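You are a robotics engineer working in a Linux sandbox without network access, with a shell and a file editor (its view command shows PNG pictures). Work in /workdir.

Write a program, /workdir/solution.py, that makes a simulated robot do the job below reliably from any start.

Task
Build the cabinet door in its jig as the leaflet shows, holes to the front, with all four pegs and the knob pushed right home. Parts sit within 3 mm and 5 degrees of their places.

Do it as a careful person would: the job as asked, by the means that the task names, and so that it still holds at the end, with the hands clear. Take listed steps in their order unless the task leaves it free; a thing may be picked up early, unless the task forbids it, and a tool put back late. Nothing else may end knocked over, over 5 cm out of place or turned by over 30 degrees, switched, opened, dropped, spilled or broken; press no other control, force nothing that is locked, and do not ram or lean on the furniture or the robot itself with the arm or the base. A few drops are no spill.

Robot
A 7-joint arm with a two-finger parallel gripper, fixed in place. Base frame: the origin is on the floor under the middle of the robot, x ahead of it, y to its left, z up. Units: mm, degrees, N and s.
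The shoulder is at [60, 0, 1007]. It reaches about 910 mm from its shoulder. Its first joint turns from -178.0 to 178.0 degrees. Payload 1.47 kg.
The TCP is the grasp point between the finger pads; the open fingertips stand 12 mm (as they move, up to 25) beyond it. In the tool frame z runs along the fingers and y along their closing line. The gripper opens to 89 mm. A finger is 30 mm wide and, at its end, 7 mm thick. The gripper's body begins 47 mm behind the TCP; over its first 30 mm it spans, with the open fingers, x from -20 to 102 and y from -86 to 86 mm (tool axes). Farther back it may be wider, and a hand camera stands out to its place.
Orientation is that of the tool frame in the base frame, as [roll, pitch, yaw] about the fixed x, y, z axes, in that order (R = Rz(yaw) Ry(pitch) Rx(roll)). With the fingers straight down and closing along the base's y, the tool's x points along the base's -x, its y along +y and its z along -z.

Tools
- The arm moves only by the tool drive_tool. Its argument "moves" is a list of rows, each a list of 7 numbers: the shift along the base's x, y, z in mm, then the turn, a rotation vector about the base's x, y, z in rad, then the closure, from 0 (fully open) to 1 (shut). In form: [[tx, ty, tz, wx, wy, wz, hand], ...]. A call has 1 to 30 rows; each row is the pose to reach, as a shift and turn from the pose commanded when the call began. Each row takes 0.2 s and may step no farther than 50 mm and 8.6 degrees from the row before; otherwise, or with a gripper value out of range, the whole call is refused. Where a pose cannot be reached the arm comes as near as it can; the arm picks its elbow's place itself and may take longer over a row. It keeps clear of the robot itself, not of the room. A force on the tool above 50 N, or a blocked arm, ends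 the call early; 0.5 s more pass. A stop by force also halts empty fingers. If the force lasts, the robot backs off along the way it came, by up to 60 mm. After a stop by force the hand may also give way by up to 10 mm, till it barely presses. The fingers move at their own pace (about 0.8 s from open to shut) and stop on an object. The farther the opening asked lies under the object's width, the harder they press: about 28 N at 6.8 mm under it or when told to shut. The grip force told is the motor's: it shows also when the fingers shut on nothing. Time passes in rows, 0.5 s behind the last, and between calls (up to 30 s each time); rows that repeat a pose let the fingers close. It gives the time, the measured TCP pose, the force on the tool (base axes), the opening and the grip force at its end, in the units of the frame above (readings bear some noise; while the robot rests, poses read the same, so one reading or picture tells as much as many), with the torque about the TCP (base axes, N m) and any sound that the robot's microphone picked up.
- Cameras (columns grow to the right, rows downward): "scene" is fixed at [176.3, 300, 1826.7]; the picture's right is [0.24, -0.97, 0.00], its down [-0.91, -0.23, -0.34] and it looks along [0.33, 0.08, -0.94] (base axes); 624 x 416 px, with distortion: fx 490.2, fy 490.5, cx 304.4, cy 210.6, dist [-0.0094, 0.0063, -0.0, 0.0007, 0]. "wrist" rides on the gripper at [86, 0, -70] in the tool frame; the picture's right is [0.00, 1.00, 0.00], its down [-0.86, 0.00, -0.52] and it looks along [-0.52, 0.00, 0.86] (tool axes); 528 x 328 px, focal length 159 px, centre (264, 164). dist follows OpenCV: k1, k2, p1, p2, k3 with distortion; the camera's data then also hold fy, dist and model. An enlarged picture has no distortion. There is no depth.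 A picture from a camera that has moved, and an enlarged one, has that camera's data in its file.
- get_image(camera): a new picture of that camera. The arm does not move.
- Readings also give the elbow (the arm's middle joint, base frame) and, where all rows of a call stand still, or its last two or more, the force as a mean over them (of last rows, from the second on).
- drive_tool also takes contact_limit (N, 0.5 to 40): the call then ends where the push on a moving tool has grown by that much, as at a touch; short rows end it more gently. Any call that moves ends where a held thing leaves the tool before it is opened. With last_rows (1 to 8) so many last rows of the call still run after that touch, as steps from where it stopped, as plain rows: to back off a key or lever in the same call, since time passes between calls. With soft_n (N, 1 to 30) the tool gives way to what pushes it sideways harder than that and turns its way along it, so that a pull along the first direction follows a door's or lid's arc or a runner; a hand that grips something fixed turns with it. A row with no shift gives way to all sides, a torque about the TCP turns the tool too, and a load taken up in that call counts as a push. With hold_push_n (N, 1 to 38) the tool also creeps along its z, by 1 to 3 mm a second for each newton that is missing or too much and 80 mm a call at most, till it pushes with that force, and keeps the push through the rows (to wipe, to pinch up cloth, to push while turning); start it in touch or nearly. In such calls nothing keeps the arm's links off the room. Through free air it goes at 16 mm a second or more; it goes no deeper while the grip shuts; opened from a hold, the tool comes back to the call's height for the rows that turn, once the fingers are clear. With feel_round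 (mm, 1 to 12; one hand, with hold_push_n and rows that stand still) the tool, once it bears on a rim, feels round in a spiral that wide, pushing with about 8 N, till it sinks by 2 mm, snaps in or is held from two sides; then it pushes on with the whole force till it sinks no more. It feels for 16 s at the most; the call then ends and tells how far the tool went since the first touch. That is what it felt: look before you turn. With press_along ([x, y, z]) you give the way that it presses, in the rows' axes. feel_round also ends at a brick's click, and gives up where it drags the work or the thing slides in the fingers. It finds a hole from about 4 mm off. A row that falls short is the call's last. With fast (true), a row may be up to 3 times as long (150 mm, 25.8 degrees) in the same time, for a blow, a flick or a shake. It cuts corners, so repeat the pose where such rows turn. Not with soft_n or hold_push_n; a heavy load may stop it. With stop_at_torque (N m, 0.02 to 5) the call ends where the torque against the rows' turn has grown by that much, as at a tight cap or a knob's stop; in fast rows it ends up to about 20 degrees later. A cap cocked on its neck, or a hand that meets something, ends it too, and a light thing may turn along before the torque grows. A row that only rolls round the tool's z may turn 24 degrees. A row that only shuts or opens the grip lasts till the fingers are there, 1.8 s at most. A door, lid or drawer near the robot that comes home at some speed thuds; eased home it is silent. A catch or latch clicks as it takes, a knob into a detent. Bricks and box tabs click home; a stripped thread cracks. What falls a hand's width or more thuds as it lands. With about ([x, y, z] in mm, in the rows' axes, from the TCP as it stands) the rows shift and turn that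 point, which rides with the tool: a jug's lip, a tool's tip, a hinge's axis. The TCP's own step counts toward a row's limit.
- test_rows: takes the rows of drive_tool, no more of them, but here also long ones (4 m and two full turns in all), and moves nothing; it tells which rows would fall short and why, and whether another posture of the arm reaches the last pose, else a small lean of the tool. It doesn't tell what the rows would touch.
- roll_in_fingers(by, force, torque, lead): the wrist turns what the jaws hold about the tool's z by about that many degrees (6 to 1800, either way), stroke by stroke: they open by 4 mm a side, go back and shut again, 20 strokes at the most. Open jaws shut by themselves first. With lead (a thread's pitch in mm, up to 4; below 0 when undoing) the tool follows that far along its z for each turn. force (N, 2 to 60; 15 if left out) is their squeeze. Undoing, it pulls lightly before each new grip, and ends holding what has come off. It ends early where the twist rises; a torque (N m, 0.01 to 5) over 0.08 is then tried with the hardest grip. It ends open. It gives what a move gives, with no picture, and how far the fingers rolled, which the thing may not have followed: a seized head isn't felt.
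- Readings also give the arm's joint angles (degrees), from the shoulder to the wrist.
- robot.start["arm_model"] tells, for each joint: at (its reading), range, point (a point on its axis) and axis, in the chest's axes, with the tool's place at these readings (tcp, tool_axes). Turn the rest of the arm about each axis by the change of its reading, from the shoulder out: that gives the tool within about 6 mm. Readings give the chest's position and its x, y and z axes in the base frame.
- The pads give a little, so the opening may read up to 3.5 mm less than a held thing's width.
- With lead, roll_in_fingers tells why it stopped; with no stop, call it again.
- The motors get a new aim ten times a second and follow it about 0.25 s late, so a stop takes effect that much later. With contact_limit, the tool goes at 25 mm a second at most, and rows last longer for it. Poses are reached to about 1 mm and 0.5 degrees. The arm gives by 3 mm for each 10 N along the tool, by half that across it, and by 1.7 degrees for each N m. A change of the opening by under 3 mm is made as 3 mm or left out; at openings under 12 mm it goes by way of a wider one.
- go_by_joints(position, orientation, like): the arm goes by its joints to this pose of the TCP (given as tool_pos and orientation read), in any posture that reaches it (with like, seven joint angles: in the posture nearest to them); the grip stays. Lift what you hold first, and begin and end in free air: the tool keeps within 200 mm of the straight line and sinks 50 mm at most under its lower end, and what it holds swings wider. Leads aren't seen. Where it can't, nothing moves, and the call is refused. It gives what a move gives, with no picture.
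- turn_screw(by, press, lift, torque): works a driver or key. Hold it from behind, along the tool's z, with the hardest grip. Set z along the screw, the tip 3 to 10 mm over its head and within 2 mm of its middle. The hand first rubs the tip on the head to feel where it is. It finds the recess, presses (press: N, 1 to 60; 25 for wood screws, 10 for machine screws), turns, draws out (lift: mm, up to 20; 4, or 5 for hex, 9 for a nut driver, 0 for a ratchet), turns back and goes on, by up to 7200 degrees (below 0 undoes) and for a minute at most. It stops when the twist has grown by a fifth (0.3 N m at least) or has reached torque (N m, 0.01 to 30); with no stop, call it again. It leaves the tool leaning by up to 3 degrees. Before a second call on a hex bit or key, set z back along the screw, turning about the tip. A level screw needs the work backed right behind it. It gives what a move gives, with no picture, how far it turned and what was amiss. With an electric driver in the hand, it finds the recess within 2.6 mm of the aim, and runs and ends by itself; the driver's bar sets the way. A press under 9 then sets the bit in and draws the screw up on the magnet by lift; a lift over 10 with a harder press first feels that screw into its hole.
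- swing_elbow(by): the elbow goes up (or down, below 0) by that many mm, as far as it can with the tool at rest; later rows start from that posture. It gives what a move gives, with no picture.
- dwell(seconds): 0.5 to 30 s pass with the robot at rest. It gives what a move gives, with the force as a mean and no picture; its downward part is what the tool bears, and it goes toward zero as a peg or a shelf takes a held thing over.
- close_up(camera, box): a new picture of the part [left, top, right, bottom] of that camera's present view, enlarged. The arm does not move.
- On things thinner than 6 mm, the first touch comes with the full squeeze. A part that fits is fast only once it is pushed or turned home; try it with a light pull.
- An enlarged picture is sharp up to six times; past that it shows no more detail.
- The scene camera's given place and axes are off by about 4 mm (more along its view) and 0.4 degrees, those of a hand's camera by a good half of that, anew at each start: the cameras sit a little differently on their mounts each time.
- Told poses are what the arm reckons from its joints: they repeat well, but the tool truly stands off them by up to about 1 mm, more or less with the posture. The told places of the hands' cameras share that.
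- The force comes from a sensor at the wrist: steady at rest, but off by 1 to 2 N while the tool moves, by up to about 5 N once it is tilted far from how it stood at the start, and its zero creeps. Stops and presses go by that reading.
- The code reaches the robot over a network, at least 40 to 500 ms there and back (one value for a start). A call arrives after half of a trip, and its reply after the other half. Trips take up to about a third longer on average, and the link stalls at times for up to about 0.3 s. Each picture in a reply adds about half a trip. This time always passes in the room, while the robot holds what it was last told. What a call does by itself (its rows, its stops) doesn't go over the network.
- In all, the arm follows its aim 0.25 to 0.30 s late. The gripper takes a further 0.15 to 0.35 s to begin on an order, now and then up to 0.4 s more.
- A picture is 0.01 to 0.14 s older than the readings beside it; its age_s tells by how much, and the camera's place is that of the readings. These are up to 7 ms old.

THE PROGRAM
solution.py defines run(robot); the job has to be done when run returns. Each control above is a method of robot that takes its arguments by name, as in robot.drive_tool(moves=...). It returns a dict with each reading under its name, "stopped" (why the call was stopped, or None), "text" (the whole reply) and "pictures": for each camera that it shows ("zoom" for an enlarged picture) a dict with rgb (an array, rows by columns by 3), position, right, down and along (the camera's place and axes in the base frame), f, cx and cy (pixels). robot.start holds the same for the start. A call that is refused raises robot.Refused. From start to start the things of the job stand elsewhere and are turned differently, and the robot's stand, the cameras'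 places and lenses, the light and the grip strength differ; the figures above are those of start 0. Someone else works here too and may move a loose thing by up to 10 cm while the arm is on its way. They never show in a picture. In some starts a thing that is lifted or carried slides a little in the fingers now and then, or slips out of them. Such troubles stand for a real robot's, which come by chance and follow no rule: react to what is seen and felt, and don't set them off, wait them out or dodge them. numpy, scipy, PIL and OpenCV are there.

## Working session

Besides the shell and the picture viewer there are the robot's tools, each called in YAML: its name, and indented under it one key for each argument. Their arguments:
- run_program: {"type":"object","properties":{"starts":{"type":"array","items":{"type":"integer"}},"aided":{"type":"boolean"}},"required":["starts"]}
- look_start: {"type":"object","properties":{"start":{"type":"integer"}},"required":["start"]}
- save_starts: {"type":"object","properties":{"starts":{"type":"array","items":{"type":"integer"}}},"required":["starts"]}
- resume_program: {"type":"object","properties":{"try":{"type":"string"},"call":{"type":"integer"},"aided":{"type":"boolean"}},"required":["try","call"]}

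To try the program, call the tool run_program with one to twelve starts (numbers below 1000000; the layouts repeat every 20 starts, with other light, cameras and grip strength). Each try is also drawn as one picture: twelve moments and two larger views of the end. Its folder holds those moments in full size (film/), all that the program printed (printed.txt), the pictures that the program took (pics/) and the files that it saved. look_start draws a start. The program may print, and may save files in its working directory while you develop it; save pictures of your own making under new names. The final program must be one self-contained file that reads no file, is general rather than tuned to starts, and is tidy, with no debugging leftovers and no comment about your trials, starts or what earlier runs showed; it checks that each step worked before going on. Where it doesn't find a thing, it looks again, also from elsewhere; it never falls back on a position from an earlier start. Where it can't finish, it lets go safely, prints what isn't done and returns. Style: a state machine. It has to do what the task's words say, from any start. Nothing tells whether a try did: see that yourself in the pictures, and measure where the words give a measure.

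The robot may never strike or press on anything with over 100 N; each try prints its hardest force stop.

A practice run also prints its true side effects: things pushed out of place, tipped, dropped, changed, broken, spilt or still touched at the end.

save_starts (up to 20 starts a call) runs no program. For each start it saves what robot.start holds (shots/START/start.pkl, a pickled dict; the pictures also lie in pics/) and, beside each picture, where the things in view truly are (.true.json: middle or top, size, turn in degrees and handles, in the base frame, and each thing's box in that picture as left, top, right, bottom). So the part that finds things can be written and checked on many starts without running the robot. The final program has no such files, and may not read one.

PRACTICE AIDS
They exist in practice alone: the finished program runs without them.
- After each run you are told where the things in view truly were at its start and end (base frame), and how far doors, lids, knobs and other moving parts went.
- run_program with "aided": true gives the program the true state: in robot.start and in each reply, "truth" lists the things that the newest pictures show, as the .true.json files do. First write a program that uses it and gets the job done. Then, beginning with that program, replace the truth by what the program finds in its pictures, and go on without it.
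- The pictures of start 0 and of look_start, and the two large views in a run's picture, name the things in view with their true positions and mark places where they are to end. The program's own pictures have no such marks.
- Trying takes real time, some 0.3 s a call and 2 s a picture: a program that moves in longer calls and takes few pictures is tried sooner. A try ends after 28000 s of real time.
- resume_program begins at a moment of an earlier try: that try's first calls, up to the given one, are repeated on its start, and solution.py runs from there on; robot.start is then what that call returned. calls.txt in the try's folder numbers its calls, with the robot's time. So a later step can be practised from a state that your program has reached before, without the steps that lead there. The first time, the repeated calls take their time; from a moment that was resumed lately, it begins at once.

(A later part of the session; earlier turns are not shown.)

```bash
cd /workdir && cat src/10_geom.py src/20_solids.py src/25_kit.py src/30_fit.py
```

```text
"""Build the cabinet door in its jig: hinge stile, rails, panels, knob stile, pegs, knob.

Each thing on the bench is a known shape whose pose is found by colour and measured by its edges in the pictures.
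`Planner` chooses a grip and a place for the next part; `Builder`, a state machine, carries that out and checks it.
"""

import contextlib
import copy
import functools
import itertools
import time
from dataclasses import dataclass, replace

import cv2
import numpy as np
from scipy import linalg, ndimage
from scipy.spatial import ConvexHull
from scipy.spatial.transform import Rotation


# ---------------------------------------------------------------------------
# Poses: 4 x 4 matrices, in mm; angles in degrees
# ---------------------------------------------------------------------------

X, Y, Z = np.eye(3)


def shift(x=0.0, y=0.0, z=0.0):
    pose = np.eye(4)
    pose[:3, 3] = x, y, z
    return pose


def turn(axis, degrees):
    return nudge([0, 0, 0, *(np.asarray(axis) * degrees)])


def nudge(six):
    """The pose of a shift (first three) and a rotation vector (last three)."""
    pose = shift(*six[:3])
    pose[:3, :3] = cv2.Rodrigues(np.radians(np.array(six[3:], float)))[0]
    return pose


def six_of(pose):
    return np.r_[pose[:3, 3], Rotation.from_matrix(pose[:3, :3]).as_rotvec(degrees=True)]


def inv(pose):
    back = np.eye(4)
    back[:3, :3] = pose[:3, :3].T
    back[:3, 3] = -pose[:3, :3].T @ pose[:3, 3]
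    return back


def turned_like(pose):
    return shift(*-pose[:3, 3]) @ pose


def apply(pose, points):
    return np.asarray(points) @ pose[:3, :3].T + pose[:3, 3]


def frame(x, y, z, origin):
    pose = shift(*origin)
    pose[:3, :3] = Rotation.from_matrix(np.column_stack([x, y, z])).as_matrix()
    return pose


def unit(vector):
    return vector / np.maximum(np.linalg.norm(vector, axis=-1, keepdims=True), 1e-9)


def heading(vector):
    return np.degrees(np.arctan2(vector[1], vector[0]))


def apart(a, b):
    """How far two poses are from each other, in mm and in degrees."""
    six = six_of(inv(a) @ b)
    return np.linalg.norm(six[:3]), np.linalg.norm(six[3:])


# ---------------------------------------------------------------------------
# Shapes: convex solids, and the edges that a camera sees of them
# ---------------------------------------------------------------------------

class Solid:
    """The convex hull of some corners."""

    def __init__(self, corners):
        hull = ConvexHull(corners)
        self.planes = np.unique(hull.equations.round(5), axis=0)
        edges, sides = [], []
        for face, others in enumerate(hull.neighbors):
            for k, other in enumerate(others):
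                normals = hull.equations[[face, other], :3]
                if face < other and normals[0] @ normals[1] < 0.9999:
                    edges.append(hull.points[np.delete(hull.simplices[face], k)])
                    sides.append(normals)
        self.edges, self.sides = np.array(edges), np.array(sides)

    def distance(self, points):
        """About how far points lie outside; below zero inside."""
        return (points @ self.planes[:, :3].T + self.planes[:, 3]).max(axis=-1)

    def entry(self, eye, points):
        """The share of the way from an eye to each point that lies before the solid; 1 if it is not in the way."""
        at_eye = self.planes[:, :3] @ eye + self.planes[:, 3] + 0.08
        at_end = points @ self.planes[:, :3].T + self.planes[:, 3] + 0.08
        crossing = at_eye / (at_eye - at_end + 1e-12)
        enter = np.where(at_eye > 0, np.where(at_end > 0, 2.0, crossing), 0.0).max(axis=1)
        leave = np.where((at_eye <= 0) & (at_end > 0), crossing, 1.0).min(axis=1)
        return np.where((enter > 0) & (enter < leave), enter, 1.0)


def box_corners(x, y, z):
    return np.array(list(itertools.product(x, y, z)), float)


def box(x, y, z):
    return Solid(box_corners(x, y, z))


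def span(size, middle=0.0):
    return np.array([middle - size / 2, middle + size / 2])


def bevelled(x, y, z, inset, rise):
    """A box that is bevelled round its face at z[1]."""
    narrower = np.array([inset, -inset])
    brim = z[1] - np.sign(z[1] - z[0]) * rise
    return Solid(np.vstack([box_corners(x, y, [z[0], brim]),
                            box_corners(x + narrower, y + narrower, [z[1]])]))


def loop(points):
    return np.stack([points, np.roll(points, -1, axis=0)], axis=1)


def rectangle(x, y, z):
    return loop(box_corners(x, y, z)[[0, 1, 3, 2]])


def ring(radius, y, count=24):
    angles = np.arange(count) * 2 * np.pi / count
    return np.column_stack([radius * np.cos(angles), np.full(count, y), radius * np.sin(angles)])


def spread_along(edges, counts):
    """So many points on each edge, and the edge's direction at each."""
    edge = np.repeat(np.arange(len(edges)), counts)
    share = (np.arange(len(edge)) - (np.cumsum(counts) - counts)[edge] + 0.5) / counts[edge]
    runs = edges[edge, 1] - edges[edge, 0]
    return edges[edge, 0] + share[:, None] * runs, unit(runs)


class Shape:
    """Solids, lines on their faces such as the rims of holes, and pockets in which other things may sit."""

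    def __init__(self, solids, lines=(), wood=None, pockets=()):
        self.solids, self.lines, self.wood, self.pockets = solids, lines, wood, pockets
        self.edges = np.concatenate([solid.edges for solid in solids] + list(lines))
        self.sides = np.concatenate([solid.sides for solid in solids] + [0 * line for line in lines])
        self.crease = np.sum(self.sides[:, 0] * self.sides[:, 1], axis=1) < 0.94
        self.lengths = np.linalg.norm(self.edges[:, 1] - self.edges[:, 0], axis=1)
        self.corners = np.unique(self.edges.reshape(-1, 3), axis=0)
        self.low, self.high = self.corners.min(axis=0), self.corners.max(axis=0)
        self.radius = np.linalg.norm(self.corners, axis=1).max()
        self.levers = np.radians(np.linalg.norm((self.high - self.low) * (1 - np.eye(3)), axis=1) / 2)  # mm a degree
        counts = (self.lengths / max(4, self.radius / 50)).astype(int)
        self.skin = np.vstack([self.corners, spread_along(self.edges, counts)[0],
                               *(solid.edges.mean(axis=(0, 1)) for solid in solids if not pockets)])

    def marks(self, spacing, eye):
        """Points on the edges that face an eye, and the edges' directions there."""
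        facing = np.einsum('esk,ek->es', self.sides, eye - self.edges[:, 0]) >= 0
        shown = np.where(self.crease, facing.any(axis=1), facing[:, 0] != facing[:, 1])
        edges = self.edges[shown]
        lengths = np.linalg.norm(np.cross(edges[:, 1] - edges[:, 0], unit(edges.mean(axis=1) - eye)), axis=1)
        return spread_along(edges, np.maximum(1, np.round((lengths / spacing) ** 0.8)).astype(int))

    def distance(self, points, enough):
        """About how far the nearest of some points lies outside, up to `enough`."""
        near = points[np.all((points > self.low - enough) & (points < self.high + enough), axis=1)]
        if not len(near):
            return enough
        distances = np.min([solid.distance(near) for solid in self.solids], axis=0)
        for pocket in self.pockets:
            distances = np.maximum(distances, -pocket.distance(near).clip(0))
        return min(enough, distances.min())


class Thing:
    """A shape at a pose."""

    def __init__(self, shape, pose):
        self.shape, self.pose = shape, pose

    @property
    def place(self):
        return self.pose[:3, 3]

    @property
    def corners(self):
        return apply(self.pose, self.shape.corners)

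    def entry(self, eye, points):
        back = inv(self.pose)
        eye, points = apply(back, eye), apply(back, points)
        near = np.linalg.norm(np.cross(unit(points - eye), eye), axis=1) < self.shape.radius + 5
        shares = np.ones(len(points))
        if near.any():
            shares[near] = np.min([solid.entry(eye, points[near]) for solid in self.shape.solids], axis=0)
        return shares

    def clearance(self, others, enough):
        """About how far the nearest of other things is, up to `enough`; below zero if they overlap."""
        for other in others:
            distance = np.linalg.norm(other.place - self.place)
            if enough > -3 and distance < self.shape.radius + other.shape.radius + enough:
                relative = inv(self.pose) @ other.pose
                enough = self.shape.distance(apply(relative, other.shape.skin), enough)
                enough = other.shape.distance(apply(inv(relative), self.shape.skin), enough)
        return enough


def joined(things, pose):
    """Several things as one, with its origin at a pose."""
    members = [(inv(pose) @ thing.pose, thing.shape) for thing in things]
    solids = [Solid(apply(at, solid.edges.reshape(-1, 3))) for at, shape in members for solid in shape.solids]
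    return Thing(Shape(solids, [apply(at, line) for at, shape in members for line in shape.lines]), pose)


# ---------------------------------------------------------------------------
# The kit. Each part has the axes of the finished door: x to the right,
# y from the front to the back, z up. Fixtures have their origin on the bench.
# ---------------------------------------------------------------------------

BENCH_TOP = 740.0
RAIL_X = 127.5          # end rails and peg holes, from the middle of a stile
PANEL_X = RAIL_X / 2
HOLE_Z = 7.5            # peg holes, from the middle of a stile toward its groove
KNOB_HOLE = np.array([70.0, 0.0, 4.5])
FACE = -9.5             # the door's front
DOOR_GIVE = 0.09        # how far the door leans back under a push, for each mm over the lower pegs
SIDES = (-1, 1)

# Kinds of wood: the ranges of their warmth and redness over those of the grey bench.
PLYWOOD = np.array([[24, 80], [-3, 20]])
PALE_WOOD = np.array([[14, 40], [2, 9.5]])
PANEL_WOOD = np.array([[21, 48], [5, 12]])
DARK_WOOD = np.array([[21, 75], [9, 24]])


def jig_shape():
    solids = [box(span(330), [-40, 45], [0, 40])]
    for side in SIDES:
        solids += [bevelled(span(40, 60 * side), span(18, -19), [40, 64], 2, 3),
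                   bevelled(span(40, 60 * side), span(30, 25), [40, 80], 2, 3),
                   bevelled(span(14, 158 * side), span(40), [40, 56], 2, 3)]
    return Shape(solids, wood=PLYWOOD)


def stile_shape(groove_side, more_lines=()):
    holes = [rectangle(span(8.7, RAIL_X * side), [FACE], span(8.7, HOLE_Z * groove_side)) for side in SIDES]
    groove = rectangle(span(283), span(7), [22.5 * groove_side])
    return Shape([box(span(300), span(19), span(45))], [groove, *holes, *more_lines], PALE_WOOD,
                 [box(span(283), span(7), span(40, 12 * groove_side))])


def rail_shape(groove_sides, holed):
    tenons = [bevelled(span(27), span(6), [55 * end, 83 * end], 1.5, 3) for end in SIDES]
    lines = []
    for side in groove_sides:
        lines.append(rectangle([22.5 * side], span(7), span(110))[::2])
        lines += [rectangle([22.5 * side, 14.5 * side], span(7), [55 * end])[1:] for end in SIDES]
    if holed:
        lines += [rectangle(span(9.3), [3 * side], span(9.3, 70 * end)) for side in SIDES for end in SIDES]
    return Shape([box(span(45), span(19), span(110)), *tenons], lines, PALE_WOOD)


def turned(*profile):
    return Solid(np.vstack([ring(radius, y) for radius, y in profile]))


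JIG = jig_shape()
RAIL_RACK = Shape([box(span(80), span(220), [0, 34])], [], PLYWOOD,
                  [box(span(29), span(8, y), [5, 40]) for y in (-80, 0, 80)])
PANEL_RACK = Shape([box(span(120), span(120), [0, 26])], [], PLYWOOD,
                   [box(span(99), span(8, y), [5, 40]) for y in (-35, 35)])
TRAY = Shape([box(span(210), span(40), [0, 8]), box([-105, 45], span(16), [8, 22]), box([60, 105], span(40), [8, 24])],
             [loop(ring(5, 24, 12)[:, [0, 2, 1]] + 82.5 * X)], PLYWOOD, [box(span(10, 82.5), span(10), [10, 30])])
HINGE_STILE = stile_shape(1)
KNOB_STILE = stile_shape(-1, [loop(ring(4.6, FACE, 12) + KNOB_HOLE)])
STILES = (HINGE_STILE, KNOB_STILE)
END_RAIL = rail_shape([1], holed=True)
MIDDLE_RAIL = rail_shape(SIDES, holed=False)
PANEL = Shape([Solid(np.vstack([box_corners(span(96.4), span(6), span(119)),
                                box_corners(span(93.4), span(3), span(125))]))], wood=PANEL_WOOD)
PEG = Shape([Solid(np.vstack([box_corners(span(8), span(30), span(8)),
                              box_corners(span(5.3), span(34), span(5.3))]))], wood=DARK_WOOD)
KNOB = Shape([turned((8.2, -20.5), (14, -16.5), (14, -7.5), (7.3, -3.5)), turned((7.3, -3.5), (7.3, 4.5)),
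              turned((7.3, 4.5), (9, 8.5)), turned((4.25, 8.5), (4.25, 19.3), (3.2, 20.5))],
             wood=DARK_WOOD)

# The holes and grooves that tell a part's sides apart: (middle, outward direction, direction across).
HOLLOWS = {
    HINGE_STILE: [([x, FACE, HOLE_Z], -Y, X) for x in (-RAIL_X, RAIL_X)]
    + [([x, 0, 22.5], Z, Y) for x in (-RAIL_X, 0, RAIL_X)],
    KNOB_STILE: [([x, FACE, -HOLE_Z], -Y, X) for x in (-RAIL_X, RAIL_X)] + [(KNOB_HOLE + FACE * Y, -Y, X)]
    + [([x, 0, -22.5], -Z, Y) for x in (-RAIL_X, 0, RAIL_X)],
    END_RAIL: [([22.5, 0, z], X, Y) for z in (-30, 0, 30)]}


# ---------------------------------------------------------------------------
# Measuring: fitting shapes to the edges in pictures
# ---------------------------------------------------------------------------

def doubt(mm, degrees, pivot=np.eye(4)):
    """The doubt about a pose: standard deviations along and about the axes of a pivot on it."""
    axes, lever = pivot[:3, :3], np.cross(pivot[:3, 3], pivot[:3, :3].T).T
    return np.block([[axes * mm, np.radians(lever * degrees)], [0 * axes, axes * degrees]])


class Mount:
    """What is learnt about a camera: how it sits off its told pose, and the tints that it gives to the bench."""

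    def __init__(self, sees_arm):
        self.pose, self.grey, self.sees_arm = np.eye(4), np.zeros(3), sees_arm


class View:
    """A picture with its camera, and the hand as it stood then."""

    def __init__(self, picture, mount, hand=None):
        self.rgb = np.asarray(picture['rgb'])
        self.image = 100 * np.log(cv2.GaussianBlur(self.rgb.astype(np.float32), (0, 0), 0.7) + 25)
        self.told = frame(picture['right'], picture['down'], picture['along'], picture['position'])
        self.mount, self.hand = mount, hand
        self.focal = np.array([picture['f'], picture.get('fy', picture['f'])])
        self.centre = np.array([picture['cx'], picture['cy']])
        self.size = np.array(self.rgb.shape[1::-1])
        slope = np.linalg.norm(np.gradient(cv2.blur(self.image, (1, 7))[::4], axis=1), axis=2)
        self.grain = max(0.4, float(np.median(slope)))

    @property
    def pose(self):
        return self.told @ self.mount.pose

    def tints(self):
        """The warmth, the redness and the brightness of each pixel."""
        smooth = cv2.GaussianBlur(self.rgb.astype(np.float32), (0, 0), 1.2)
        return 100 * np.log(smooth + 5) @ np.float32([[1, 1.2, 0], [0, -2, 0], [-1, 0.8, 1]])

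    def veil(self):
        """One where the white arm is in the picture."""
        warmth, _, brightness = np.moveaxis(self.tints - self.mount.grey, 2, 0)
        white = np.uint8((warmth < 14) & (brightness > 22) & self.mount.sees_arm)
        return cv2.dilate(cv2.erode(white, np.ones((15, 15))), np.ones((21, 21)))

    def learn_grey(self):
        """Take the cooler half of the picture for the bench."""
        tints = self.tints.reshape(-1, 3)
        self.mount.grey = np.median(tints[tints[:, 0] < np.median(tints[:, 0])], axis=0)

    def likeness(self, wood):
        """How much each pixel looks like a kind of wood, from 0 to 1."""
        tints = (self.tints - self.mount.grey)[..., :2]
        beyond = np.abs(tints - tints.clip(*wood.T)) / [6, 2.5]
        return (1 - beyond.max(axis=2)).clip(0, 1).astype(np.float32)

    def project(self, points):
        """Pixels (counted from the picture's corner) and depths of points."""
        local = apply(inv(self.pose), points)
        depth = np.maximum(local[..., 2], 1e-3)
        return local[..., :2] / depth[..., None] * self.focal + self.centre, depth

    def shows(self, points, things, border=6):
        pixels, depth = self.project(points)
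        seen = (depth > 15) & np.all((pixels > border) & (pixels < self.size - border), axis=1)
        seen &= self.read(self.veil, pixels) == 0
        for thing in [*things, self.hand]:
            if seen.any():
                seen[seen] = thing.entry(self.pose[:3, 3], points[seen]) == 1
        return seen

    def read(self, image, pixels):
        """An image's values at these pixels; zero outside it."""
        count = pixels.size // 2
        grid = np.resize((pixels - 0.5).clip(-1e4, 1e4).astype(np.float32), (count // 1000 + 1, 1000, 2))
        values = cv2.remap(image, grid, None, cv2.INTER_LINEAR).reshape(-1, *image.shape[2:])
        return values[:count].reshape(pixels.shape[:-1] + image.shape[2:])


class Trace:
    """The edges that a view shows within `reach` mm across each visible edge of a thing."""

    PEAKS = 6

    def __init__(self, view, thing, things, reach):
        self.view, self.thing = view, thing
        eye = apply(inv(thing.pose), view.pose[:3, 3])
        spacing = np.clip(5 * np.linalg.norm(eye) / view.focal[0], thing.shape.radius / 100, 8)
        marks, ways = thing.shape.marks(spacing, eye)
        seen = view.shows(apply(thing.pose, marks), [thing] + [t for t in things if t is not thing])
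        self.marks, ways = marks[seen], ways[seen]
        self.count = len(self.marks)
        if not self.count:
            return
        self.pixels, depth = view.project(apply(thing.pose, self.marks))
        along = unit(view.project(apply(thing.pose, self.marks + 0.1 * ways))[0] - self.pixels)
        self.across = along[:, ::-1] * [1, -1]
        self.scale = view.focal[0] / depth                   # pixels a mm
        self.blur = np.hypot(0.45, 0.1 * self.scale)         # pixels by which a true edge may be off
        self._find_peaks(along, np.clip(reach * self.scale, 3, 110))

    def _find_peaks(self, along, reach):
        steps = np.arange(-int(reach.max()) - 3, int(reach.max()) + 4)
        lines = self.pixels[:, None] + steps[:, None] * self.across[:, None]
        profile = np.mean([self.view.read(self.view.image, lines + k * along[:, None])
                           for k in (-3, -1.5, 0, 1.5, 3)], axis=0)
        slope = np.linalg.norm(np.gradient(profile, axis=1), axis=2)
        usable = (np.abs(steps) <= reach[:, None]) & np.all((lines > 4) & (lines < self.view.size - 4), axis=2)
        peaks = slope * (slope == ndimage.maximum_filter1d(slope, 5, axis=1)) * usable
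        best = np.argsort(-peaks, axis=1)[:, :self.PEAKS]
        rows = np.arange(self.count)[:, None]
        left, top, right = (slope[rows, (best + k).clip(0, len(steps) - 1)] for k in (-1, 0, 1))
        self.offsets = steps[best] + np.clip(0.5 * (right - left) / (2 * top - left - right + 1e-6), -0.5, 0.5)
        contrast = peaks[rows, best] / self.view.grain
        self.strengths = np.clip(np.log(contrast / 2 + 1e-6) / 2, 0, 1) ** 0.7

    def misses(self):
        """How far each edge found lies from where the present poses put it, in pixels."""
        pixels = self.view.project(apply(self.thing.pose, self.marks))[0]
        return self.offsets - np.sum((pixels - self.pixels) * self.across, axis=1)[:, None]

    def slopes(self, unknown):
        """How the edges move in the picture as a thing or a mount is nudged."""
        relative = inv(self.view.pose) @ self.thing.pose
        local = apply(relative, self.marks)
        pull = np.column_stack([self.across, -np.sum(self.across * local[:, :2], axis=1) / local[:, 2]])
        pull *= self.scale[:, None]
        if unknown is self.view.mount:
            return -np.hstack([pull, np.radians(np.cross(local, pull))])
        pull = pull @ relative[:3, :3]
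        return np.hstack([pull, np.radians(np.cross(self.marks, pull))]) * (unknown is self.thing)


class Fit:
    """The edges of some things in some views, as a linear problem in the unknown poses.

    `doubts` gives the doubt about each unknown."""

    def __init__(self, views, traced, things, doubts, reach):
        self.doubts, self.support, self.share = doubts, 0.0, 0.0
        traces = [Trace(view, thing, things, reach) for view in views for thing in traced]
        traces = [trace for trace in traces if trace.count]
        self.count = sum(trace.count for trace in traces)
        if not self.count:
            return
        self.misses = np.vstack([trace.misses() for trace in traces])
        self.strengths = np.vstack([trace.strengths for trace in traces])
        self.scale = np.concatenate([trace.scale for trace in traces])
        self.blur = np.concatenate([trace.blur for trace in traces])
        self.foremost = np.concatenate([np.full(trace.count, trace.thing is traced[0]) for trace in traces])
        self.slopes = np.vstack([np.hstack([trace.slopes(unknown) @ spread
                                            for unknown, spread in doubts.items()]) for trace in traces])

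    def _match(self, guesses, slack):
        """For each guess and mark: the weight and the miss of the edge that suits it best."""
        width = np.hypot(self.blur, slack * self.scale)
        moved = guesses @ self.slopes.T
        weights = self.strengths * np.exp(-0.25 * ((self.misses - moved[..., None]) / width[:, None]) ** 2)
        return weights.max(axis=2), self.misses[np.arange(self.count), weights.argmax(axis=2)], width

    def settle(self, guesses, slacks, prior):
        """Draw each guess to the edges near it; return the best one."""
        for slack in slacks:
            weights, misses, width = self._match(guesses, slack)
            weighted = (self.slopes * (0.25 * weights / width ** 2)[..., None]).transpose(0, 2, 1)
            normal = weighted @ self.slopes + np.eye(len(prior))
            guesses = np.linalg.solve(normal, weighted @ misses[..., None] + prior[:, None])[..., 0]
        weights = self._match(guesses, 0)[0]
        best = np.argmax(weights.sum(axis=1) - 0.5 * np.sum((guesses - prior) ** 2, axis=1))
        told = self.slopes / self.blur[:, None]
        least = linalg.eigvalsh(told.T * weights[best] @ told + 0.5 * np.eye(len(prior)),
                                told.T @ told + np.eye(len(prior)))[0]
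        self.support = (2 * weights[best].mean() + least) / 3
        self.share = weights[best] @ self.foremost / (self.foremost.sum() + 1)
        return guesses[best]

    def _sift(self, start, strays, slack):
        """Settle a guess and the most promising of some that stray from it."""
        guesses = np.vstack([start, start + strays])
        scores = np.concatenate([self._match(some, slack)[0].sum(axis=1) for some in np.array_split(guesses, 20)])
        chosen = guesses[np.r_[0, np.argsort(-scores)[:2 + len(strays) // 50]]]
        return self.settle(chosen, slack * np.array([1.5, 1, 1, 0.7, 0.5, 0.35, 0.2, 0.1, 0, 0]), 0 * start)

    def search(self, slack):
        """The best of many guesses: from all over the range of doubt, then from along the first unknown's axes."""
        axes = np.eye(self.slopes.shape[1])
        best = self._sift(0 * axes[0], np.random.default_rng(0).normal(size=(600, len(axes))), slack)
        return self._sift(best, np.kron(np.linspace(-4.5, 4.5, 36)[:, None], axes[:3]), slack / 6)

    def adopt(self, guess):
        for (unknown, spread), six in zip(self.doubts.items(), guess.reshape(-1, 6)):
            unknown.pose = unknown.pose @ nudge(spread @ six)


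def measure(views, traced, things, doubts, reach):
    """Move the unknowns till the traced things fit the views; `things` may hide them.

    Returns the last fit, whose `support` is the share of the edges that were found."""
    done = np.zeros(6 * len(doubts))
    for stage, width in enumerate([reach, min(reach, 2.5), 1.0]):
        fit = Fit(views, traced, things, doubts, width)
        if fit.count < 8:
            break
        if stage == 0:
            guess = fit.search(reach / 8)
        else:
            guess = fit.settle(0 * done[None], width * np.array([0.2, 0.1, 0.05, 0, 0]), -done)
        fit.adopt(guess)
        done += guess
    return fit
```

```bash
cd /workdir && cat src/32_spot.py src/35_hand.py src/37_leaflet.py src/40_kin.py
```

```text
# ---------------------------------------------------------------------------
# Searching: where a shape lies, by a swarm of guesses that climb to what the views show
# ---------------------------------------------------------------------------

BEARINGS = 12
LEEWAYS = (4, 2, 1)     # pixels by which an edge may be missed, from the first guesses to the last
CHANCE = np.random.default_rng(0)


def patch(pose, x, y):
    """A level area on which things may lie."""
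    return Thing(Shape([box(x, y, [-300, 0])]), pose)


def resting(shape, pose):
    """The pose raised or lowered till the shape lies on the plane z = 0."""
    return shift(z=-apply(pose, shape.corners)[:, 2].min()) @ pose


def on_bench(pose):
    """The level pose on the bench's top that is nearest to a pose."""
    return shift(*pose[:2, 3], BENCH_TOP) @ turn(Z, heading(pose[:3, 0]))


def nudges(shifts, turns):
    poses = np.tile(np.eye(4), (len(turns), 1, 1))
    poses[:, :3, 3], poses[:, :3, :3] = shifts, Rotation.from_rotvec(turns, degrees=True).as_matrix()
    return poses


@functools.lru_cache(maxsize=36)
def edge_maps(view, leeway):
    """For each of some bearings: how clear, in percent, an edge of that bearing runs within `leeway` pixels."""
    slopes = np.stack(np.gradient(view.image, axis=(1, 0)), axis=-1)
    xx, xy, yy = (cv2.GaussianBlur(np.sum(slopes[..., a] * slopes[..., b], axis=2), (0, 0), 0.8)
                  for a, b in ((0, 0), (0, 1), (1, 1)))
    contrast = np.sqrt(np.hypot(xx - yy, 2 * xy)) / view.grain
    clear = np.clip(np.log(contrast / 2.5 + 1e-6) / 1.5, 0, 1) * (contrast >= 1.1 * cv2.blur(contrast, (5, 5)))
    twice = np.arctan2(-2 * xy, yy - xx)
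    disc = cv2.getStructuringElement(cv2.MORPH_ELLIPSE, (2 * leeway + 1,) * 2)
    maps = [clear * np.cos(twice - 2 * np.pi * k / BEARINGS).clip(0) ** 4 for k in range(BEARINGS)]
    return np.uint8([100 * cv2.GaussianBlur(cv2.dilate(one, disc), (0, 0), 0.9 * leeway) + 0.5 for one in maps])


class Evidence:
    """A view, made ready to be asked about many points at once."""

    def __init__(self, view, wood, things):
        self.view, self.likeness = view, view.likeness(wood)
        cells = np.stack(np.meshgrid(*(np.arange(1.5, size + 2, 3) for size in view.size)), axis=-1)
        rays = np.dstack([(cells - view.centre) / view.focal, np.ones(cells.shape[:2])]).reshape(-1, 3)
        ends = apply(view.pose, 2000 * rays)
        depths = 2000 * np.min([thing.entry(view.pose[:3, 3], ends) for thing in [*things, view.hand]], axis=0)
        depths = np.kron(depths.reshape(cells.shape[:2]), np.ones((3, 3)))
        self.depths = np.pad(depths[3:view.size[1] - 3, 3:view.size[0] - 3], 3) * (1 - view.veil)

    def locate(self, points):
        """The cells of points (x, y, z first, in the camera's axes), and whether no known thing hides them."""
        depths = np.maximum(points[2], 1)
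        cells = tuple((points[k] / depths * self.view.focal[k] + self.view.centre[k])
                      .clip(0, self.view.size[k] - 1).astype(int) for k in (1, 0))
        return cells, depths < self.depths[cells]


class Swarm:
    """Looks for a shape in some views, among known things."""

    def __init__(self, views, shape, things):
        self.views, self.shape, self.things = views, shape, things
        self.evidence = [Evidence(view, shape.wood, things) for view in views]
        odds = np.cumsum(shape.lengths ** 0.6 * np.minimum(1, 8 * shape.lengths / shape.radius) * shape.crease)
        edge = np.searchsorted(odds, np.linspace(0.005, 0.995, 80) * odds[-1])
        self.marks, self.ways = spread_along(shape.edges, np.bincount(edge, minlength=len(odds)))
        self.sides = shape.sides[edge]
        inner = (self.marks - 2.5 * unit(self.sides.sum(axis=1)))[self.sides.any(axis=(1, 2))]
        self.inner = np.vstack([inner[::2], inner[1::6] / 2])

    def colour(self, poses, points):
        """For each pose: how well the points suit the wood, and the share of them that is in sight."""
        like = seen = 0
        for evidence in self.evidence:
            cells, shown = evidence.locate(self._local(evidence, poses, points, 1))
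            like, seen = like + evidence.likeness[cells] * shown, seen + shown
        unseen = 0.02 * len(points) * (len(self.views) - 0.9)
        return np.array([(like.sum(axis=1) / (seen.sum(axis=1) + unseen)) ** 2, np.mean(seen > 0, axis=1)])

    def outline(self, poses, leeway):
        """For each pose: the share of the shape's edges that are found."""
        found = seen = 0
        for evidence in self.evidence:
            eyes = np.einsum('nij,ni->nj', poses[:, :3, :3], evidence.view.pose[:3, 3] - poses[:, :3, 3])
            facing = [eyes @ side.T >= np.sum(side * self.marks, axis=1) for side in self.sides.transpose(1, 0, 2)]
            points, ways = (self._local(evidence, poses, *some) for some in ((self.marks, 1), (self.ways, 0)))
            cells, shown = evidence.locate(points * (1 - 3 / np.maximum(points[2], 5)))
            shown &= facing[0] | facing[1]
            runs = ways[:2] * points[2] - points[:2] * ways[2]
            bearings = np.round(np.arctan2(runs[1], runs[0]) * BEARINGS / np.pi).astype(int) % BEARINGS
            found += np.sum(edge_maps(evidence.view, leeway)[(bearings, *cells)] * shown, axis=1, dtype=float)
            seen += shown.sum(axis=1)
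        return found / 100 / (seen + 3 * len(self.evidence))

    @staticmethod
    def _local(evidence, poses, points, weight):
        relative = np.float32(inv(evidence.view.pose) @ poses)[:, :3].transpose(1, 0, 2)
        return relative @ np.float32(np.column_stack([points, np.full(len(points), weight)]).T)

    def rate(self, poses, leeway):
        return self.colour(poses, self.inner).prod(axis=0) * (0.05 * leeway + self.outline(poses, leeway))

    def scatter(self, rests, area, height=0.0):
        """Guesses on an area in these rests; with a height, also guesses above it and in any attitude."""
        count = 30000
        rests = np.array([resting(self.shape, rest) for rest in rests])
        which = CHANCE.integers(len(rests), size=10 * count)
        places = CHANCE.uniform(area.shape.low, area.shape.high, (len(which), 3))
        places[:, 2] = rests[which, 2, 3] + CHANCE.exponential(height, len(which)) * (CHANCE.random(len(which)) < 0.7)
        places = apply(area.pose, places)
        odds = np.concatenate([self.colour(nudges(some, 0 * some), np.zeros((1, 3)))[0] ** 3 + 1e-9
                               for some in np.array_split(places, 10)])
        chosen = CHANCE.choice(len(places), count, p=odds / odds.sum())
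        tumbles = CHANCE.normal(size=(count, 3)) * CHANCE.choice([0, 20, 90], (count, 1)) * bool(height)
        yaws = nudges(-rests[which[chosen], :3, 3], np.outer(CHANCE.uniform(0, 360, count), Z))
        return nudges(places[chosen], tumbles) @ yaws @ rests[which[chosen]]

    def _distinct(self, poses, scores, count, distance):
        """The best poses that put the shape's corners so far apart."""
        moments = np.einsum('nij,j,nkj->nik', poses[:, :3, :3], self.shape.high - self.shape.low, poses[:, :3, :3])
        middle = (self.shape.corners.mean(axis=0) + self.inner.mean(axis=0)) / 2
        traits = np.hstack([poses[:, :3, 3] + poses[:, :3, :3] @ middle, moments.reshape(-1, 9) / 3])
        kept, order = [], np.argsort(-scores)
        while len(order) and len(kept) < count:
            kept.append(order[0])
            order = order[np.linalg.norm(traits[order] - traits[order[0]], axis=1) > distance]
        return poses[kept]

    def climb(self, poses, free, normal=Z):
        """The best poses near these guesses, the best first; unless `free`, they move only in a plane."""
        odds = np.concatenate([self.colour(some, self.inner).prod(axis=0) for some in np.array_split(poses, 10)])
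        poses = poses[np.argsort(-odds)[:3000]]
        scores = self.rate(poses, LEEWAYS[0])
        for leeway, count in zip(LEEWAYS, (80, 36, 16)):
            stride = leeway * np.sqrt(self.shape.radius) / 7
            poses = self._distinct(poses, scores, count, 3 + 1.5 * stride)
            for _ in range(14):
                steps = stride * CHANCE.normal(size=(len(poses), 12, 6)) * CHANCE.random((len(poses), 12, 6)) ** 2
                steps[:, 0] = 0
                steps[..., 3:] /= self.shape.levers
                steps = np.einsum('nij,nksj->nksi', poses[:, :3, :3], steps.reshape(len(poses), 12, 2, 3))
                bound = steps[:, 8 * free:]
                bound[:] = bound * [[1], [0]] - bound @ np.outer(normal, normal)
                brood = np.repeat(poses, 12, axis=0)
                moves = nudges(*steps.reshape(-1, 2, 3).transpose(1, 0, 2))
                brood[:, :3, :3], brood[:, :3, 3] = moves[:, :3, :3] @ brood[:, :3, :3], (brood + moves)[:, :3, 3]
                scores = self.rate(brood, leeway).reshape(-1, 12)
                poses, scores = brood[12 * np.arange(len(poses)) + scores.argmax(axis=1)], scores.max(axis=1)
        return list(self._distinct(poses, scores, 10, 5))

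    def examine(self, pose, level, play=2.5):
        """Measure the shape near a pose, at which it may be known to lie level; return (rating, thing)."""
        thing = Thing(self.shape, pose)
        unsure = doubt(2, 2 / self.shape.levers)
        if level:
            unsure = doubt([play, play, 0.7], np.array([50, 50, 200]) / self.shape.radius, inv(turned_like(pose)))
        support = measure(self.views, [thing], self.things, {thing: unsure}, 5).support
        overlap = thing.clearance(self.things, 0)
        sunk = min(Thing(self.shape, shift(z=-drop) @ thing.pose).clearance(self.things, 0) for drop in (6, 12))
        borne = overlap > -3 and sunk < overlap - 0.5
        return borne * support * self.colour(thing.pose[None], self.inner)[0, 0], thing


# ---------------------------------------------------------------------------
# The hand, in tool axes
# ---------------------------------------------------------------------------

FULL_GAP = 88.8
FORK_GAP = 40.0     # the opening with which both fingertips push an edge
LENS = [86, 0, -70]


def fingertip(gap):
    """How far the fingertips stand beyond the TCP: they swing on 55 mm links."""
    return np.sqrt(55 ** 2 - (gap / 2 - 8.9) ** 2) - 30.04


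@functools.lru_cache(maxsize=None)
def hand_shape(gap):
    tip, pad = fingertip(gap), gap / 2
    solids = [Solid(np.vstack([box_corners(span(42), span(106), [-45]),
                               box_corners(span(70), span(110), [-125])])),
              Solid(np.vstack([ring(44, z, 8)[:, [0, 2, 1]] for z in (-125, -300)])),
              Solid(np.vstack([box_corners([70, 111], span(38), [-60, -100]),
                               box_corners([36], span(20), [-125])])),
              box([-57, -30], span(36), [-116, -78])]
    for side in SIDES:
        solids += [box(span(31), [side * pad, side * (pad + 7)], [tip - 46, tip]),
                   box(span(18), [side * (pad + 7), side * (pad + 13)], [tip - 46, tip - 8]),
                   Solid(np.vstack([box_corners(span(30), [side * (pad + 4), side * (pad + 18)], [tip - 40]),
                                    box_corners(span(30), [side * 14, side * (0.6 * pad + 58)], [-62, -95])]))]
    return Shape(solids)


def hand_at(pose, gap):
    return Thing(hand_shape(round(gap)), pose)


def downward(yaw=0.0, tilt=0.0):
    """The hand pointing down with its camera toward -y, then tilted to point toward +y, then yawed."""
    return turn(Z, yaw) @ turn(X, tilt) @ frame(-Y, -X, -Z, [0, 0, 0])


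def on_fingertips(attitude):
    """The shut hand in an attitude, with the lowest edge of its fingertips on the origin."""
    return attitude @ shift(*np.sign(attitude[2, :2].round(3)) * [15, 7], -fingertip(0))


def levering(tool, pivot, angle):
    """The hand's pose once it has raised the edge at its fingertips about a pivot; it leans a little as it rises."""
    edge = pivot @ shift(*(apply(inv(pivot), tool[:3, 3]) + [0, 15, -fingertip(FORK_GAP)]))
    return pivot @ turn(X, -angle) @ inv(pivot) @ edge @ turn(X, 1.2 * angle) @ inv(edge) @ tool


# ---------------------------------------------------------------------------
# The parts' kinds, and the leaflet's steps
# ---------------------------------------------------------------------------

@dataclass(eq=False)
class Grip:
    pose: np.ndarray        # the tool's pose on the part
    width: float
    cost: float = 0.0
    depth: float = 0.0      # how far the part reaches in between the fingers
    skew: float = 0.0       # how far it lies askew in them while they are open

    def tip(self):
        """How the part tips in the shut fingers as it is lifted."""
        pivot = self.pose @ shift(z=fingertip(self.width) - self.depth / 2)
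        return pivot @ turn(X, self.skew) @ inv(pivot)


@dataclass(eq=False)
class Kind:
    shape: Shape
    symmetries: list        # turns that leave it as it is
    rests: list             # turns in which it lies still
    grips: list             # grips in which it can be fitted
    handles: list           # grips in which it can only be moved
    perches: list           # groups of turns in which to set it down for a new grip, the best first
    head: Grip              # where the shut fingers press it home
    mouth: float            # how far from its seat it has to enter an opening
    plug: bool = False      # it is a tight fit and goes in from the front, not from above


@dataclass(eq=False)
class Step:
    name: str
    kind: Kind
    seat: np.ndarray        # the part's pose on the jig
    part: Thing = None      # the part that sits there
    done: bool = False      # it was seen to be right home


def grip_at(point, attitude, width, depth, aside=0.0, cost=0.0):
    """The grip that has a point `depth` behind the fingertips and `aside` from their middle."""
    return Grip(shift(*point) @ attitude @ shift(-aside, 0, depth - fingertip(width)), width, cost, depth)


def fan(axes, width, points, tilts=range(0, 360, 18), cost=0.0):
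    """Grips that close along the x of `axes`, from several directions, with more or less of the pads."""
    pads = [(12, 0), (7, 0), (2.5, 0)] + [(depth, aside * side) for side in SIDES for depth, aside in
                                         ((1.5, 3), (7, 7), (4, 7), (7, 12), (3, 12), (1.5, 14))]
    attitudes = [axes @ downward(yaw, tilt) for yaw in (0, 180) for tilt in tilts]
    return [grip_at(point, attitude, width, depth, aside, cost + 10 * rank + 60 / min(depth, 16 - abs(aside)))
            for rank, point in enumerate(points) for attitude in attitudes for depth, aside in pads]


def turns(axis, count):
    return [turn(axis, 360 * k / count) for k in range(count)]


def yawed(attitudes, count=2):
    return [yaw @ attitude for attitude in attitudes for yaw in turns(Z, count)]


UPRIGHT = np.eye(4)
HALF_TURNS = [UPRIGHT, turn(Z, 180), turn(X, 180), turn(Y, 180)]
ALONG_X, ALONG_Y, ALONG_Z = UPRIGHT, turn(Z, 90), turn(Y, 90)
SLANTS = np.array([18, 36, 54])     # tilts that lower the camera
KNOB_LEAN = 17.6        # how far the stem of a lying knob points down


def top_grips(top, places, depths):
    return [grip_at([x, 0, top], downward(yaw), 19, depth, cost=abs(x) / 3 + 200 / depth - 200 / depths[0])
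            for depth in depths for yaw in (-90, 90) for x in places]


def stiles(shape, mouth):
    along = [[x, 0, 0] for x in (0, 35, -35, 65, -65)]
    wide = fan(ALONG_Z, 45, along, cost=20)
    handles = fan(ALONG_Y, 19, along) + fan(ALONG_Y, 19, [[0, 0, z] for z in (12, -12, 20.5, -20.5)]) + wide
    perches = [yawed([UPRIGHT]), yawed([turn(X, 90), turn(X, -90)])]
    return Kind(shape, [UPRIGHT], turns(X, 4), top_grips(22.5, (0, 18, -18), (38, 22, 11)) + wide, handles, perches,
                grip_at([0, 0, 22.5], downward(), 0, 0), mouth)


def rails(shape, symmetries):
    grips = top_grips(55, [0], (32, 22, 11))
    for tilts, cost in ((SLANTS, 10), (-SLANTS, 22)):
        grips += fan(ALONG_Y, 19, [[0, 0, 40]], tilts, cost) + fan(ALONG_X, 45, [[0, 0, 35], [0, 0, 10]], tilts, cost)
    points = [[0, 0, 0], [0, 0, 35]]
    on_edge = [turn(Y, 90), turn(Y, -90)]
    rests, perches = [turn(X, 90), *on_edge, UPRIGHT], [yawed([turn(Z, 90) @ turn(X, 90), *on_edge])]
    return Kind(shape, symmetries, rests, grips, fan(ALONG_X, 45, points) + fan(ALONG_Y, 19, points), perches,
                grip_at([0, 0, 83], downward(), 0, 0), 28)


def panels():
    grips = [grip_at([x, 0, z], downward(yaw, tilt), 6, 12, cost=(x ** 2 + (z - 28) ** 2) / 40 + abs(tilt) / 5)
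             for x in (0, 11, -11, 28, -28) for z in (18, 28, 38, 50)
             for tilt in range(-40, 41, 8) for yaw in (-90, 90)]
    for grip in grips:      # the camera should see one of the panel's side edges
        grip.cost += np.clip(68 - abs(apply(grip.pose, LENS)[0]), 0, 15)
    rims = [(x, 62.5, tilt) for x in (0, 32) for tilt in (-25, 0, 25)]
    rims += [(45, 59, tilt) for tilt in (25, 45, 65)] + [(48, z, tilt) for z in (45, 30, 10) for tilt in (60, 90, 120)]
    handles = grips + [replace(grip_at([x, 0, z], downward(90 * side, tilt * side), 6, depth),
                               cost=400 / depth + skew ** 2 / 40, skew=skew)
                       for x, z, tilt in rims for side in SIDES for depth in (24, 15, 10)
                       for skew in (0, 20, -20, 35, -35, 48, -48)]
    return Kind(PANEL, HALF_TURNS, [turn(X, 90), turn(Y, 90), UPRIGHT], grips, handles, [],
                grip_at([0, 0, 62.5], downward(), 0, 0), 146)


def pegs():
    symmetries = [end @ roll for end in turns(Z, 2) for roll in turns(Y, 4)]
    grips = [grip_at([0, -1, z], downward(0, 25), 8, 0, -15, 3 * (z + 2)) for z in np.arange(-2, 3.6, 0.5)]
    handles = fan(ALONG_X, 8, [[0, 0, 0], [0, 9, 0]]) + fan(ALONG_Y, 34, [[0, 0, 0]], (-18, 0, 18), 30)
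    return Kind(PEG, symmetries, [UPRIGHT], grips, handles, [],
                grip_at([0, -17, -1], downward(0, 30), 0, 0, -15), 15, plug=True)


def knobs():
    grips = [grip_at([0, -12, 0], downward(0, tilt), 28, depth, aside, abs(tilt - 15) / 3 + 2 * (12 - depth - aside))
             for depth in (12.5, 10, 7.5) for aside in (-2, -9, -12) for tilt in (0, 9, KNOB_LEAN, 30, 45)]
    perches = [[turn(Z, yaw) @ turn(X, lean) for lean in (-KNOB_LEAN, 9) for yaw in (90, -90, 180)]]
    return Kind(KNOB, turns(Y, 24), [turn(X, -KNOB_LEAN), turn(X, 90)], grips, fan(ALONG_X, 28, [[0, -12, 0]]),
                perches, grip_at([0, -20.5, 0], downward(0, 30), 0, 0, -15), 12, plug=True)


def leaflet():
    """The steps, in their order."""
    end_rail, panel, peg = rails(END_RAIL, turns(X, 2)), panels(), pegs()
    return [Step('hinge stile', stiles(HINGE_STILE, 40), shift(0, 0, 62.5)),
            Step('left rail', end_rail, shift(-RAIL_X, 0, 140)),
            Step('middle rail', rails(MIDDLE_RAIL, HALF_TURNS), shift(0, 0, 140)),
            Step('right rail', end_rail, shift(RAIL_X, 0, 140) @ turn(Z, 180)),
            Step('left panel', panel, shift(-PANEL_X, 0, 139.5)),
            Step('right panel', panel, shift(PANEL_X, 0, 139.5)),
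            Step('knob stile', stiles(KNOB_STILE, 28), shift(0, 0, 217.5)),
            Step('lower left peg', peg, shift(-RAIL_X, -11.5, 70)),
            Step('lower right peg', peg, shift(RAIL_X, -11.5, 70)),
            Step('upper left peg', peg, shift(-RAIL_X, -11.5, 210)),
            Step('upper right peg', peg, shift(RAIL_X, -11.5, 210)),
            Step('knob', knobs(), shift(70, -18, 222))]


# ---------------------------------------------------------------------------
# The arm's kinematics
# ---------------------------------------------------------------------------

class Kinematics:
    EASE = np.array([0.1, 0.1, 0.4, 0.1, 0.45, 0.1, 0.05])    # dislike of each joint's departure
    EASY = np.array([0.0, 20.0, 0.0, 100.0, 0.0, 50.0, 0.0])
    MARGINS = np.array([22, 22, 22, 12, 22, 22, 9])           # how far each joint should stay from its ends
    AMENDS = np.array([1, 1, 0, 1, 0, 0.7, 0])                # how readily each joint departs from an even turn
    # The middle joints' readings from which postures are sought; the last two turn the wrist over, for a level hand.
    SEEDS = [(20, 0, 100, 0, 50), (0, 0, 140, 130, 55), (0, 0, 140, -130, 55)]
    MAST = np.array([-90.0, 165.0])                           # the pole on the robot's stand
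    STRAIGHT = 33.0                                           # the elbow's reading near full stretch
    NEAREST = 120.0                                           # how near the wrist may come to the first axis

    def __init__(self, start):
        model = start['arm_model']
        chest = frame(*start['chest axes'], start['chest position'])
        self.at = np.array(model['at'])
        self.low, self.high = np.array(model['range']).T
        self.low[3] = self.STRAIGHT
        self.points = apply(chest, model['point'])
        self.axes = unit(np.array(model['axis'])) @ chest[:3, :3].T
        self.tool = chest @ frame(*model['tool_axes'], model['tcp'])
        self.wrist = apply(inv(self.tool), self.points[4])
        self.stretch = np.linalg.norm(self.forward(self.low)[1][4] - self.points[1])

    def forward(self, joints):
        """The tool's pose, and a point and the axis of each joint."""
        pose, points, axes = np.eye(4), [], []
        for point, axis, angle in zip(self.points, self.axes, joints - self.at):
            points.append(apply(pose, point))
            axes.append(pose[:3, :3] @ axis)
            step = turn(axis, angle)
            step[:3, 3] = point - step[:3, :3] @ point
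            pose = pose @ step
        return pose @ self.tool, np.array(points), np.array(axes)

    def strain(self, joints, relax=True):
        """Residuals that grow in awkward postures and near the joints' ends, and their slopes."""
        margins = self.MARGINS if relax else 5
        over = joints - np.clip(joints, self.low + margins, self.high - margins)
        residuals = np.r_[relax * self.EASE * (joints - self.EASY), 3 * over]
        return residuals, np.vstack([np.diag(relax * self.EASE), np.diag(3.0 * (over != 0))])

    def solve(self, goal, joints, relax=True):
        """A posture for a pose: the easiest found from these joints, or else the nearest; or None."""
        joints = np.array(joints, float)
        for _ in range(40):
            pose, points, axes = self.forward(joints)
            miss = np.r_[goal[:3, 3] - pose[:3, 3], 5 * six_of(goal @ inv(pose))[3:]]
            slopes = np.vstack([np.radians(np.cross(axes, pose[:3, 3] - points)).T, 5 * axes.T])
            residuals, eases = self.strain(joints, relax)
            normal = 30 * slopes.T @ slopes + eases.T @ eases + 0.5 * np.eye(7)
            step = np.linalg.solve(normal, 30 * slopes.T @ miss - eases.T @ residuals)
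            size = np.abs(step).max()
            joints += step * min(1.0, 25 / max(size, 1e-9))
            if size < 0.2:
                break
        by_mast = relax and np.linalg.norm(points[3, :2] - self.MAST) < 135
        return joints if np.linalg.norm(miss) < 3 and self.allows(joints, points, relax) and not by_mast else None

    def allows(self, joints, points, with_ease=True):
        room = np.minimum(joints - self.low, self.high - joints).min()
        return room > 3 and np.linalg.norm((points[4] - points[0])[:2]) > self.NEAREST + 50 * with_ease

    def way(self, first, last, count, straight):
        """The postures from one to another by even turns; if `straight`, amended to keep the TCP on its line."""
        line = np.linspace(*(self.forward(joints)[0][:3, 3] for joints in (first, last)), count)
        for joints, place in zip(np.linspace(first, last, count), line):
            for _ in range(4 * straight):
                pose, points, axes = self.forward(joints)
                slopes = np.radians(np.cross(axes, pose[:3, 3] - points)).T * self.AMENDS
                pull = np.linalg.solve(slopes @ slopes.T + 12 * np.eye(3), place - pose[:3, 3])
                joints = joints + self.AMENDS * (pull @ slopes)
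            yield joints

    def slack(self, goal):
        """How much farther than a pose the arm would reach at full stretch."""
        x, y, z = apply(inv(goal), self.points[1])
        return self.stretch - np.hypot(np.hypot(x, y) - np.hypot(*self.wrist[:2]), z - self.wrist[2])

    def postures(self, goal):
        """(cost, joints) of the postures that reach a pose, the easiest first."""
        if self.slack(goal) < 0:
            return []
        bearing = heading(apply(goal, [0, 0, -200]) - self.points[0])
        found, level = [], goal[2, 2] > -0.4
        for seed, roll in itertools.product(self.SEEDS if level else self.SEEDS[:1], (-120, 120)):
            joints = self.solve(goal, [bearing, *seed, roll])
            if joints is None or max(abs(joints[2]), abs(joints[0] - bearing)) > (55 if level else 85):
                continue
            if all(np.abs(joints - other).max() > 10 for _, other in found):
                found.append((np.linalg.norm(self.strain(joints)[0]), joints))
        return sorted(found, key=lambda entry: entry[0])
```

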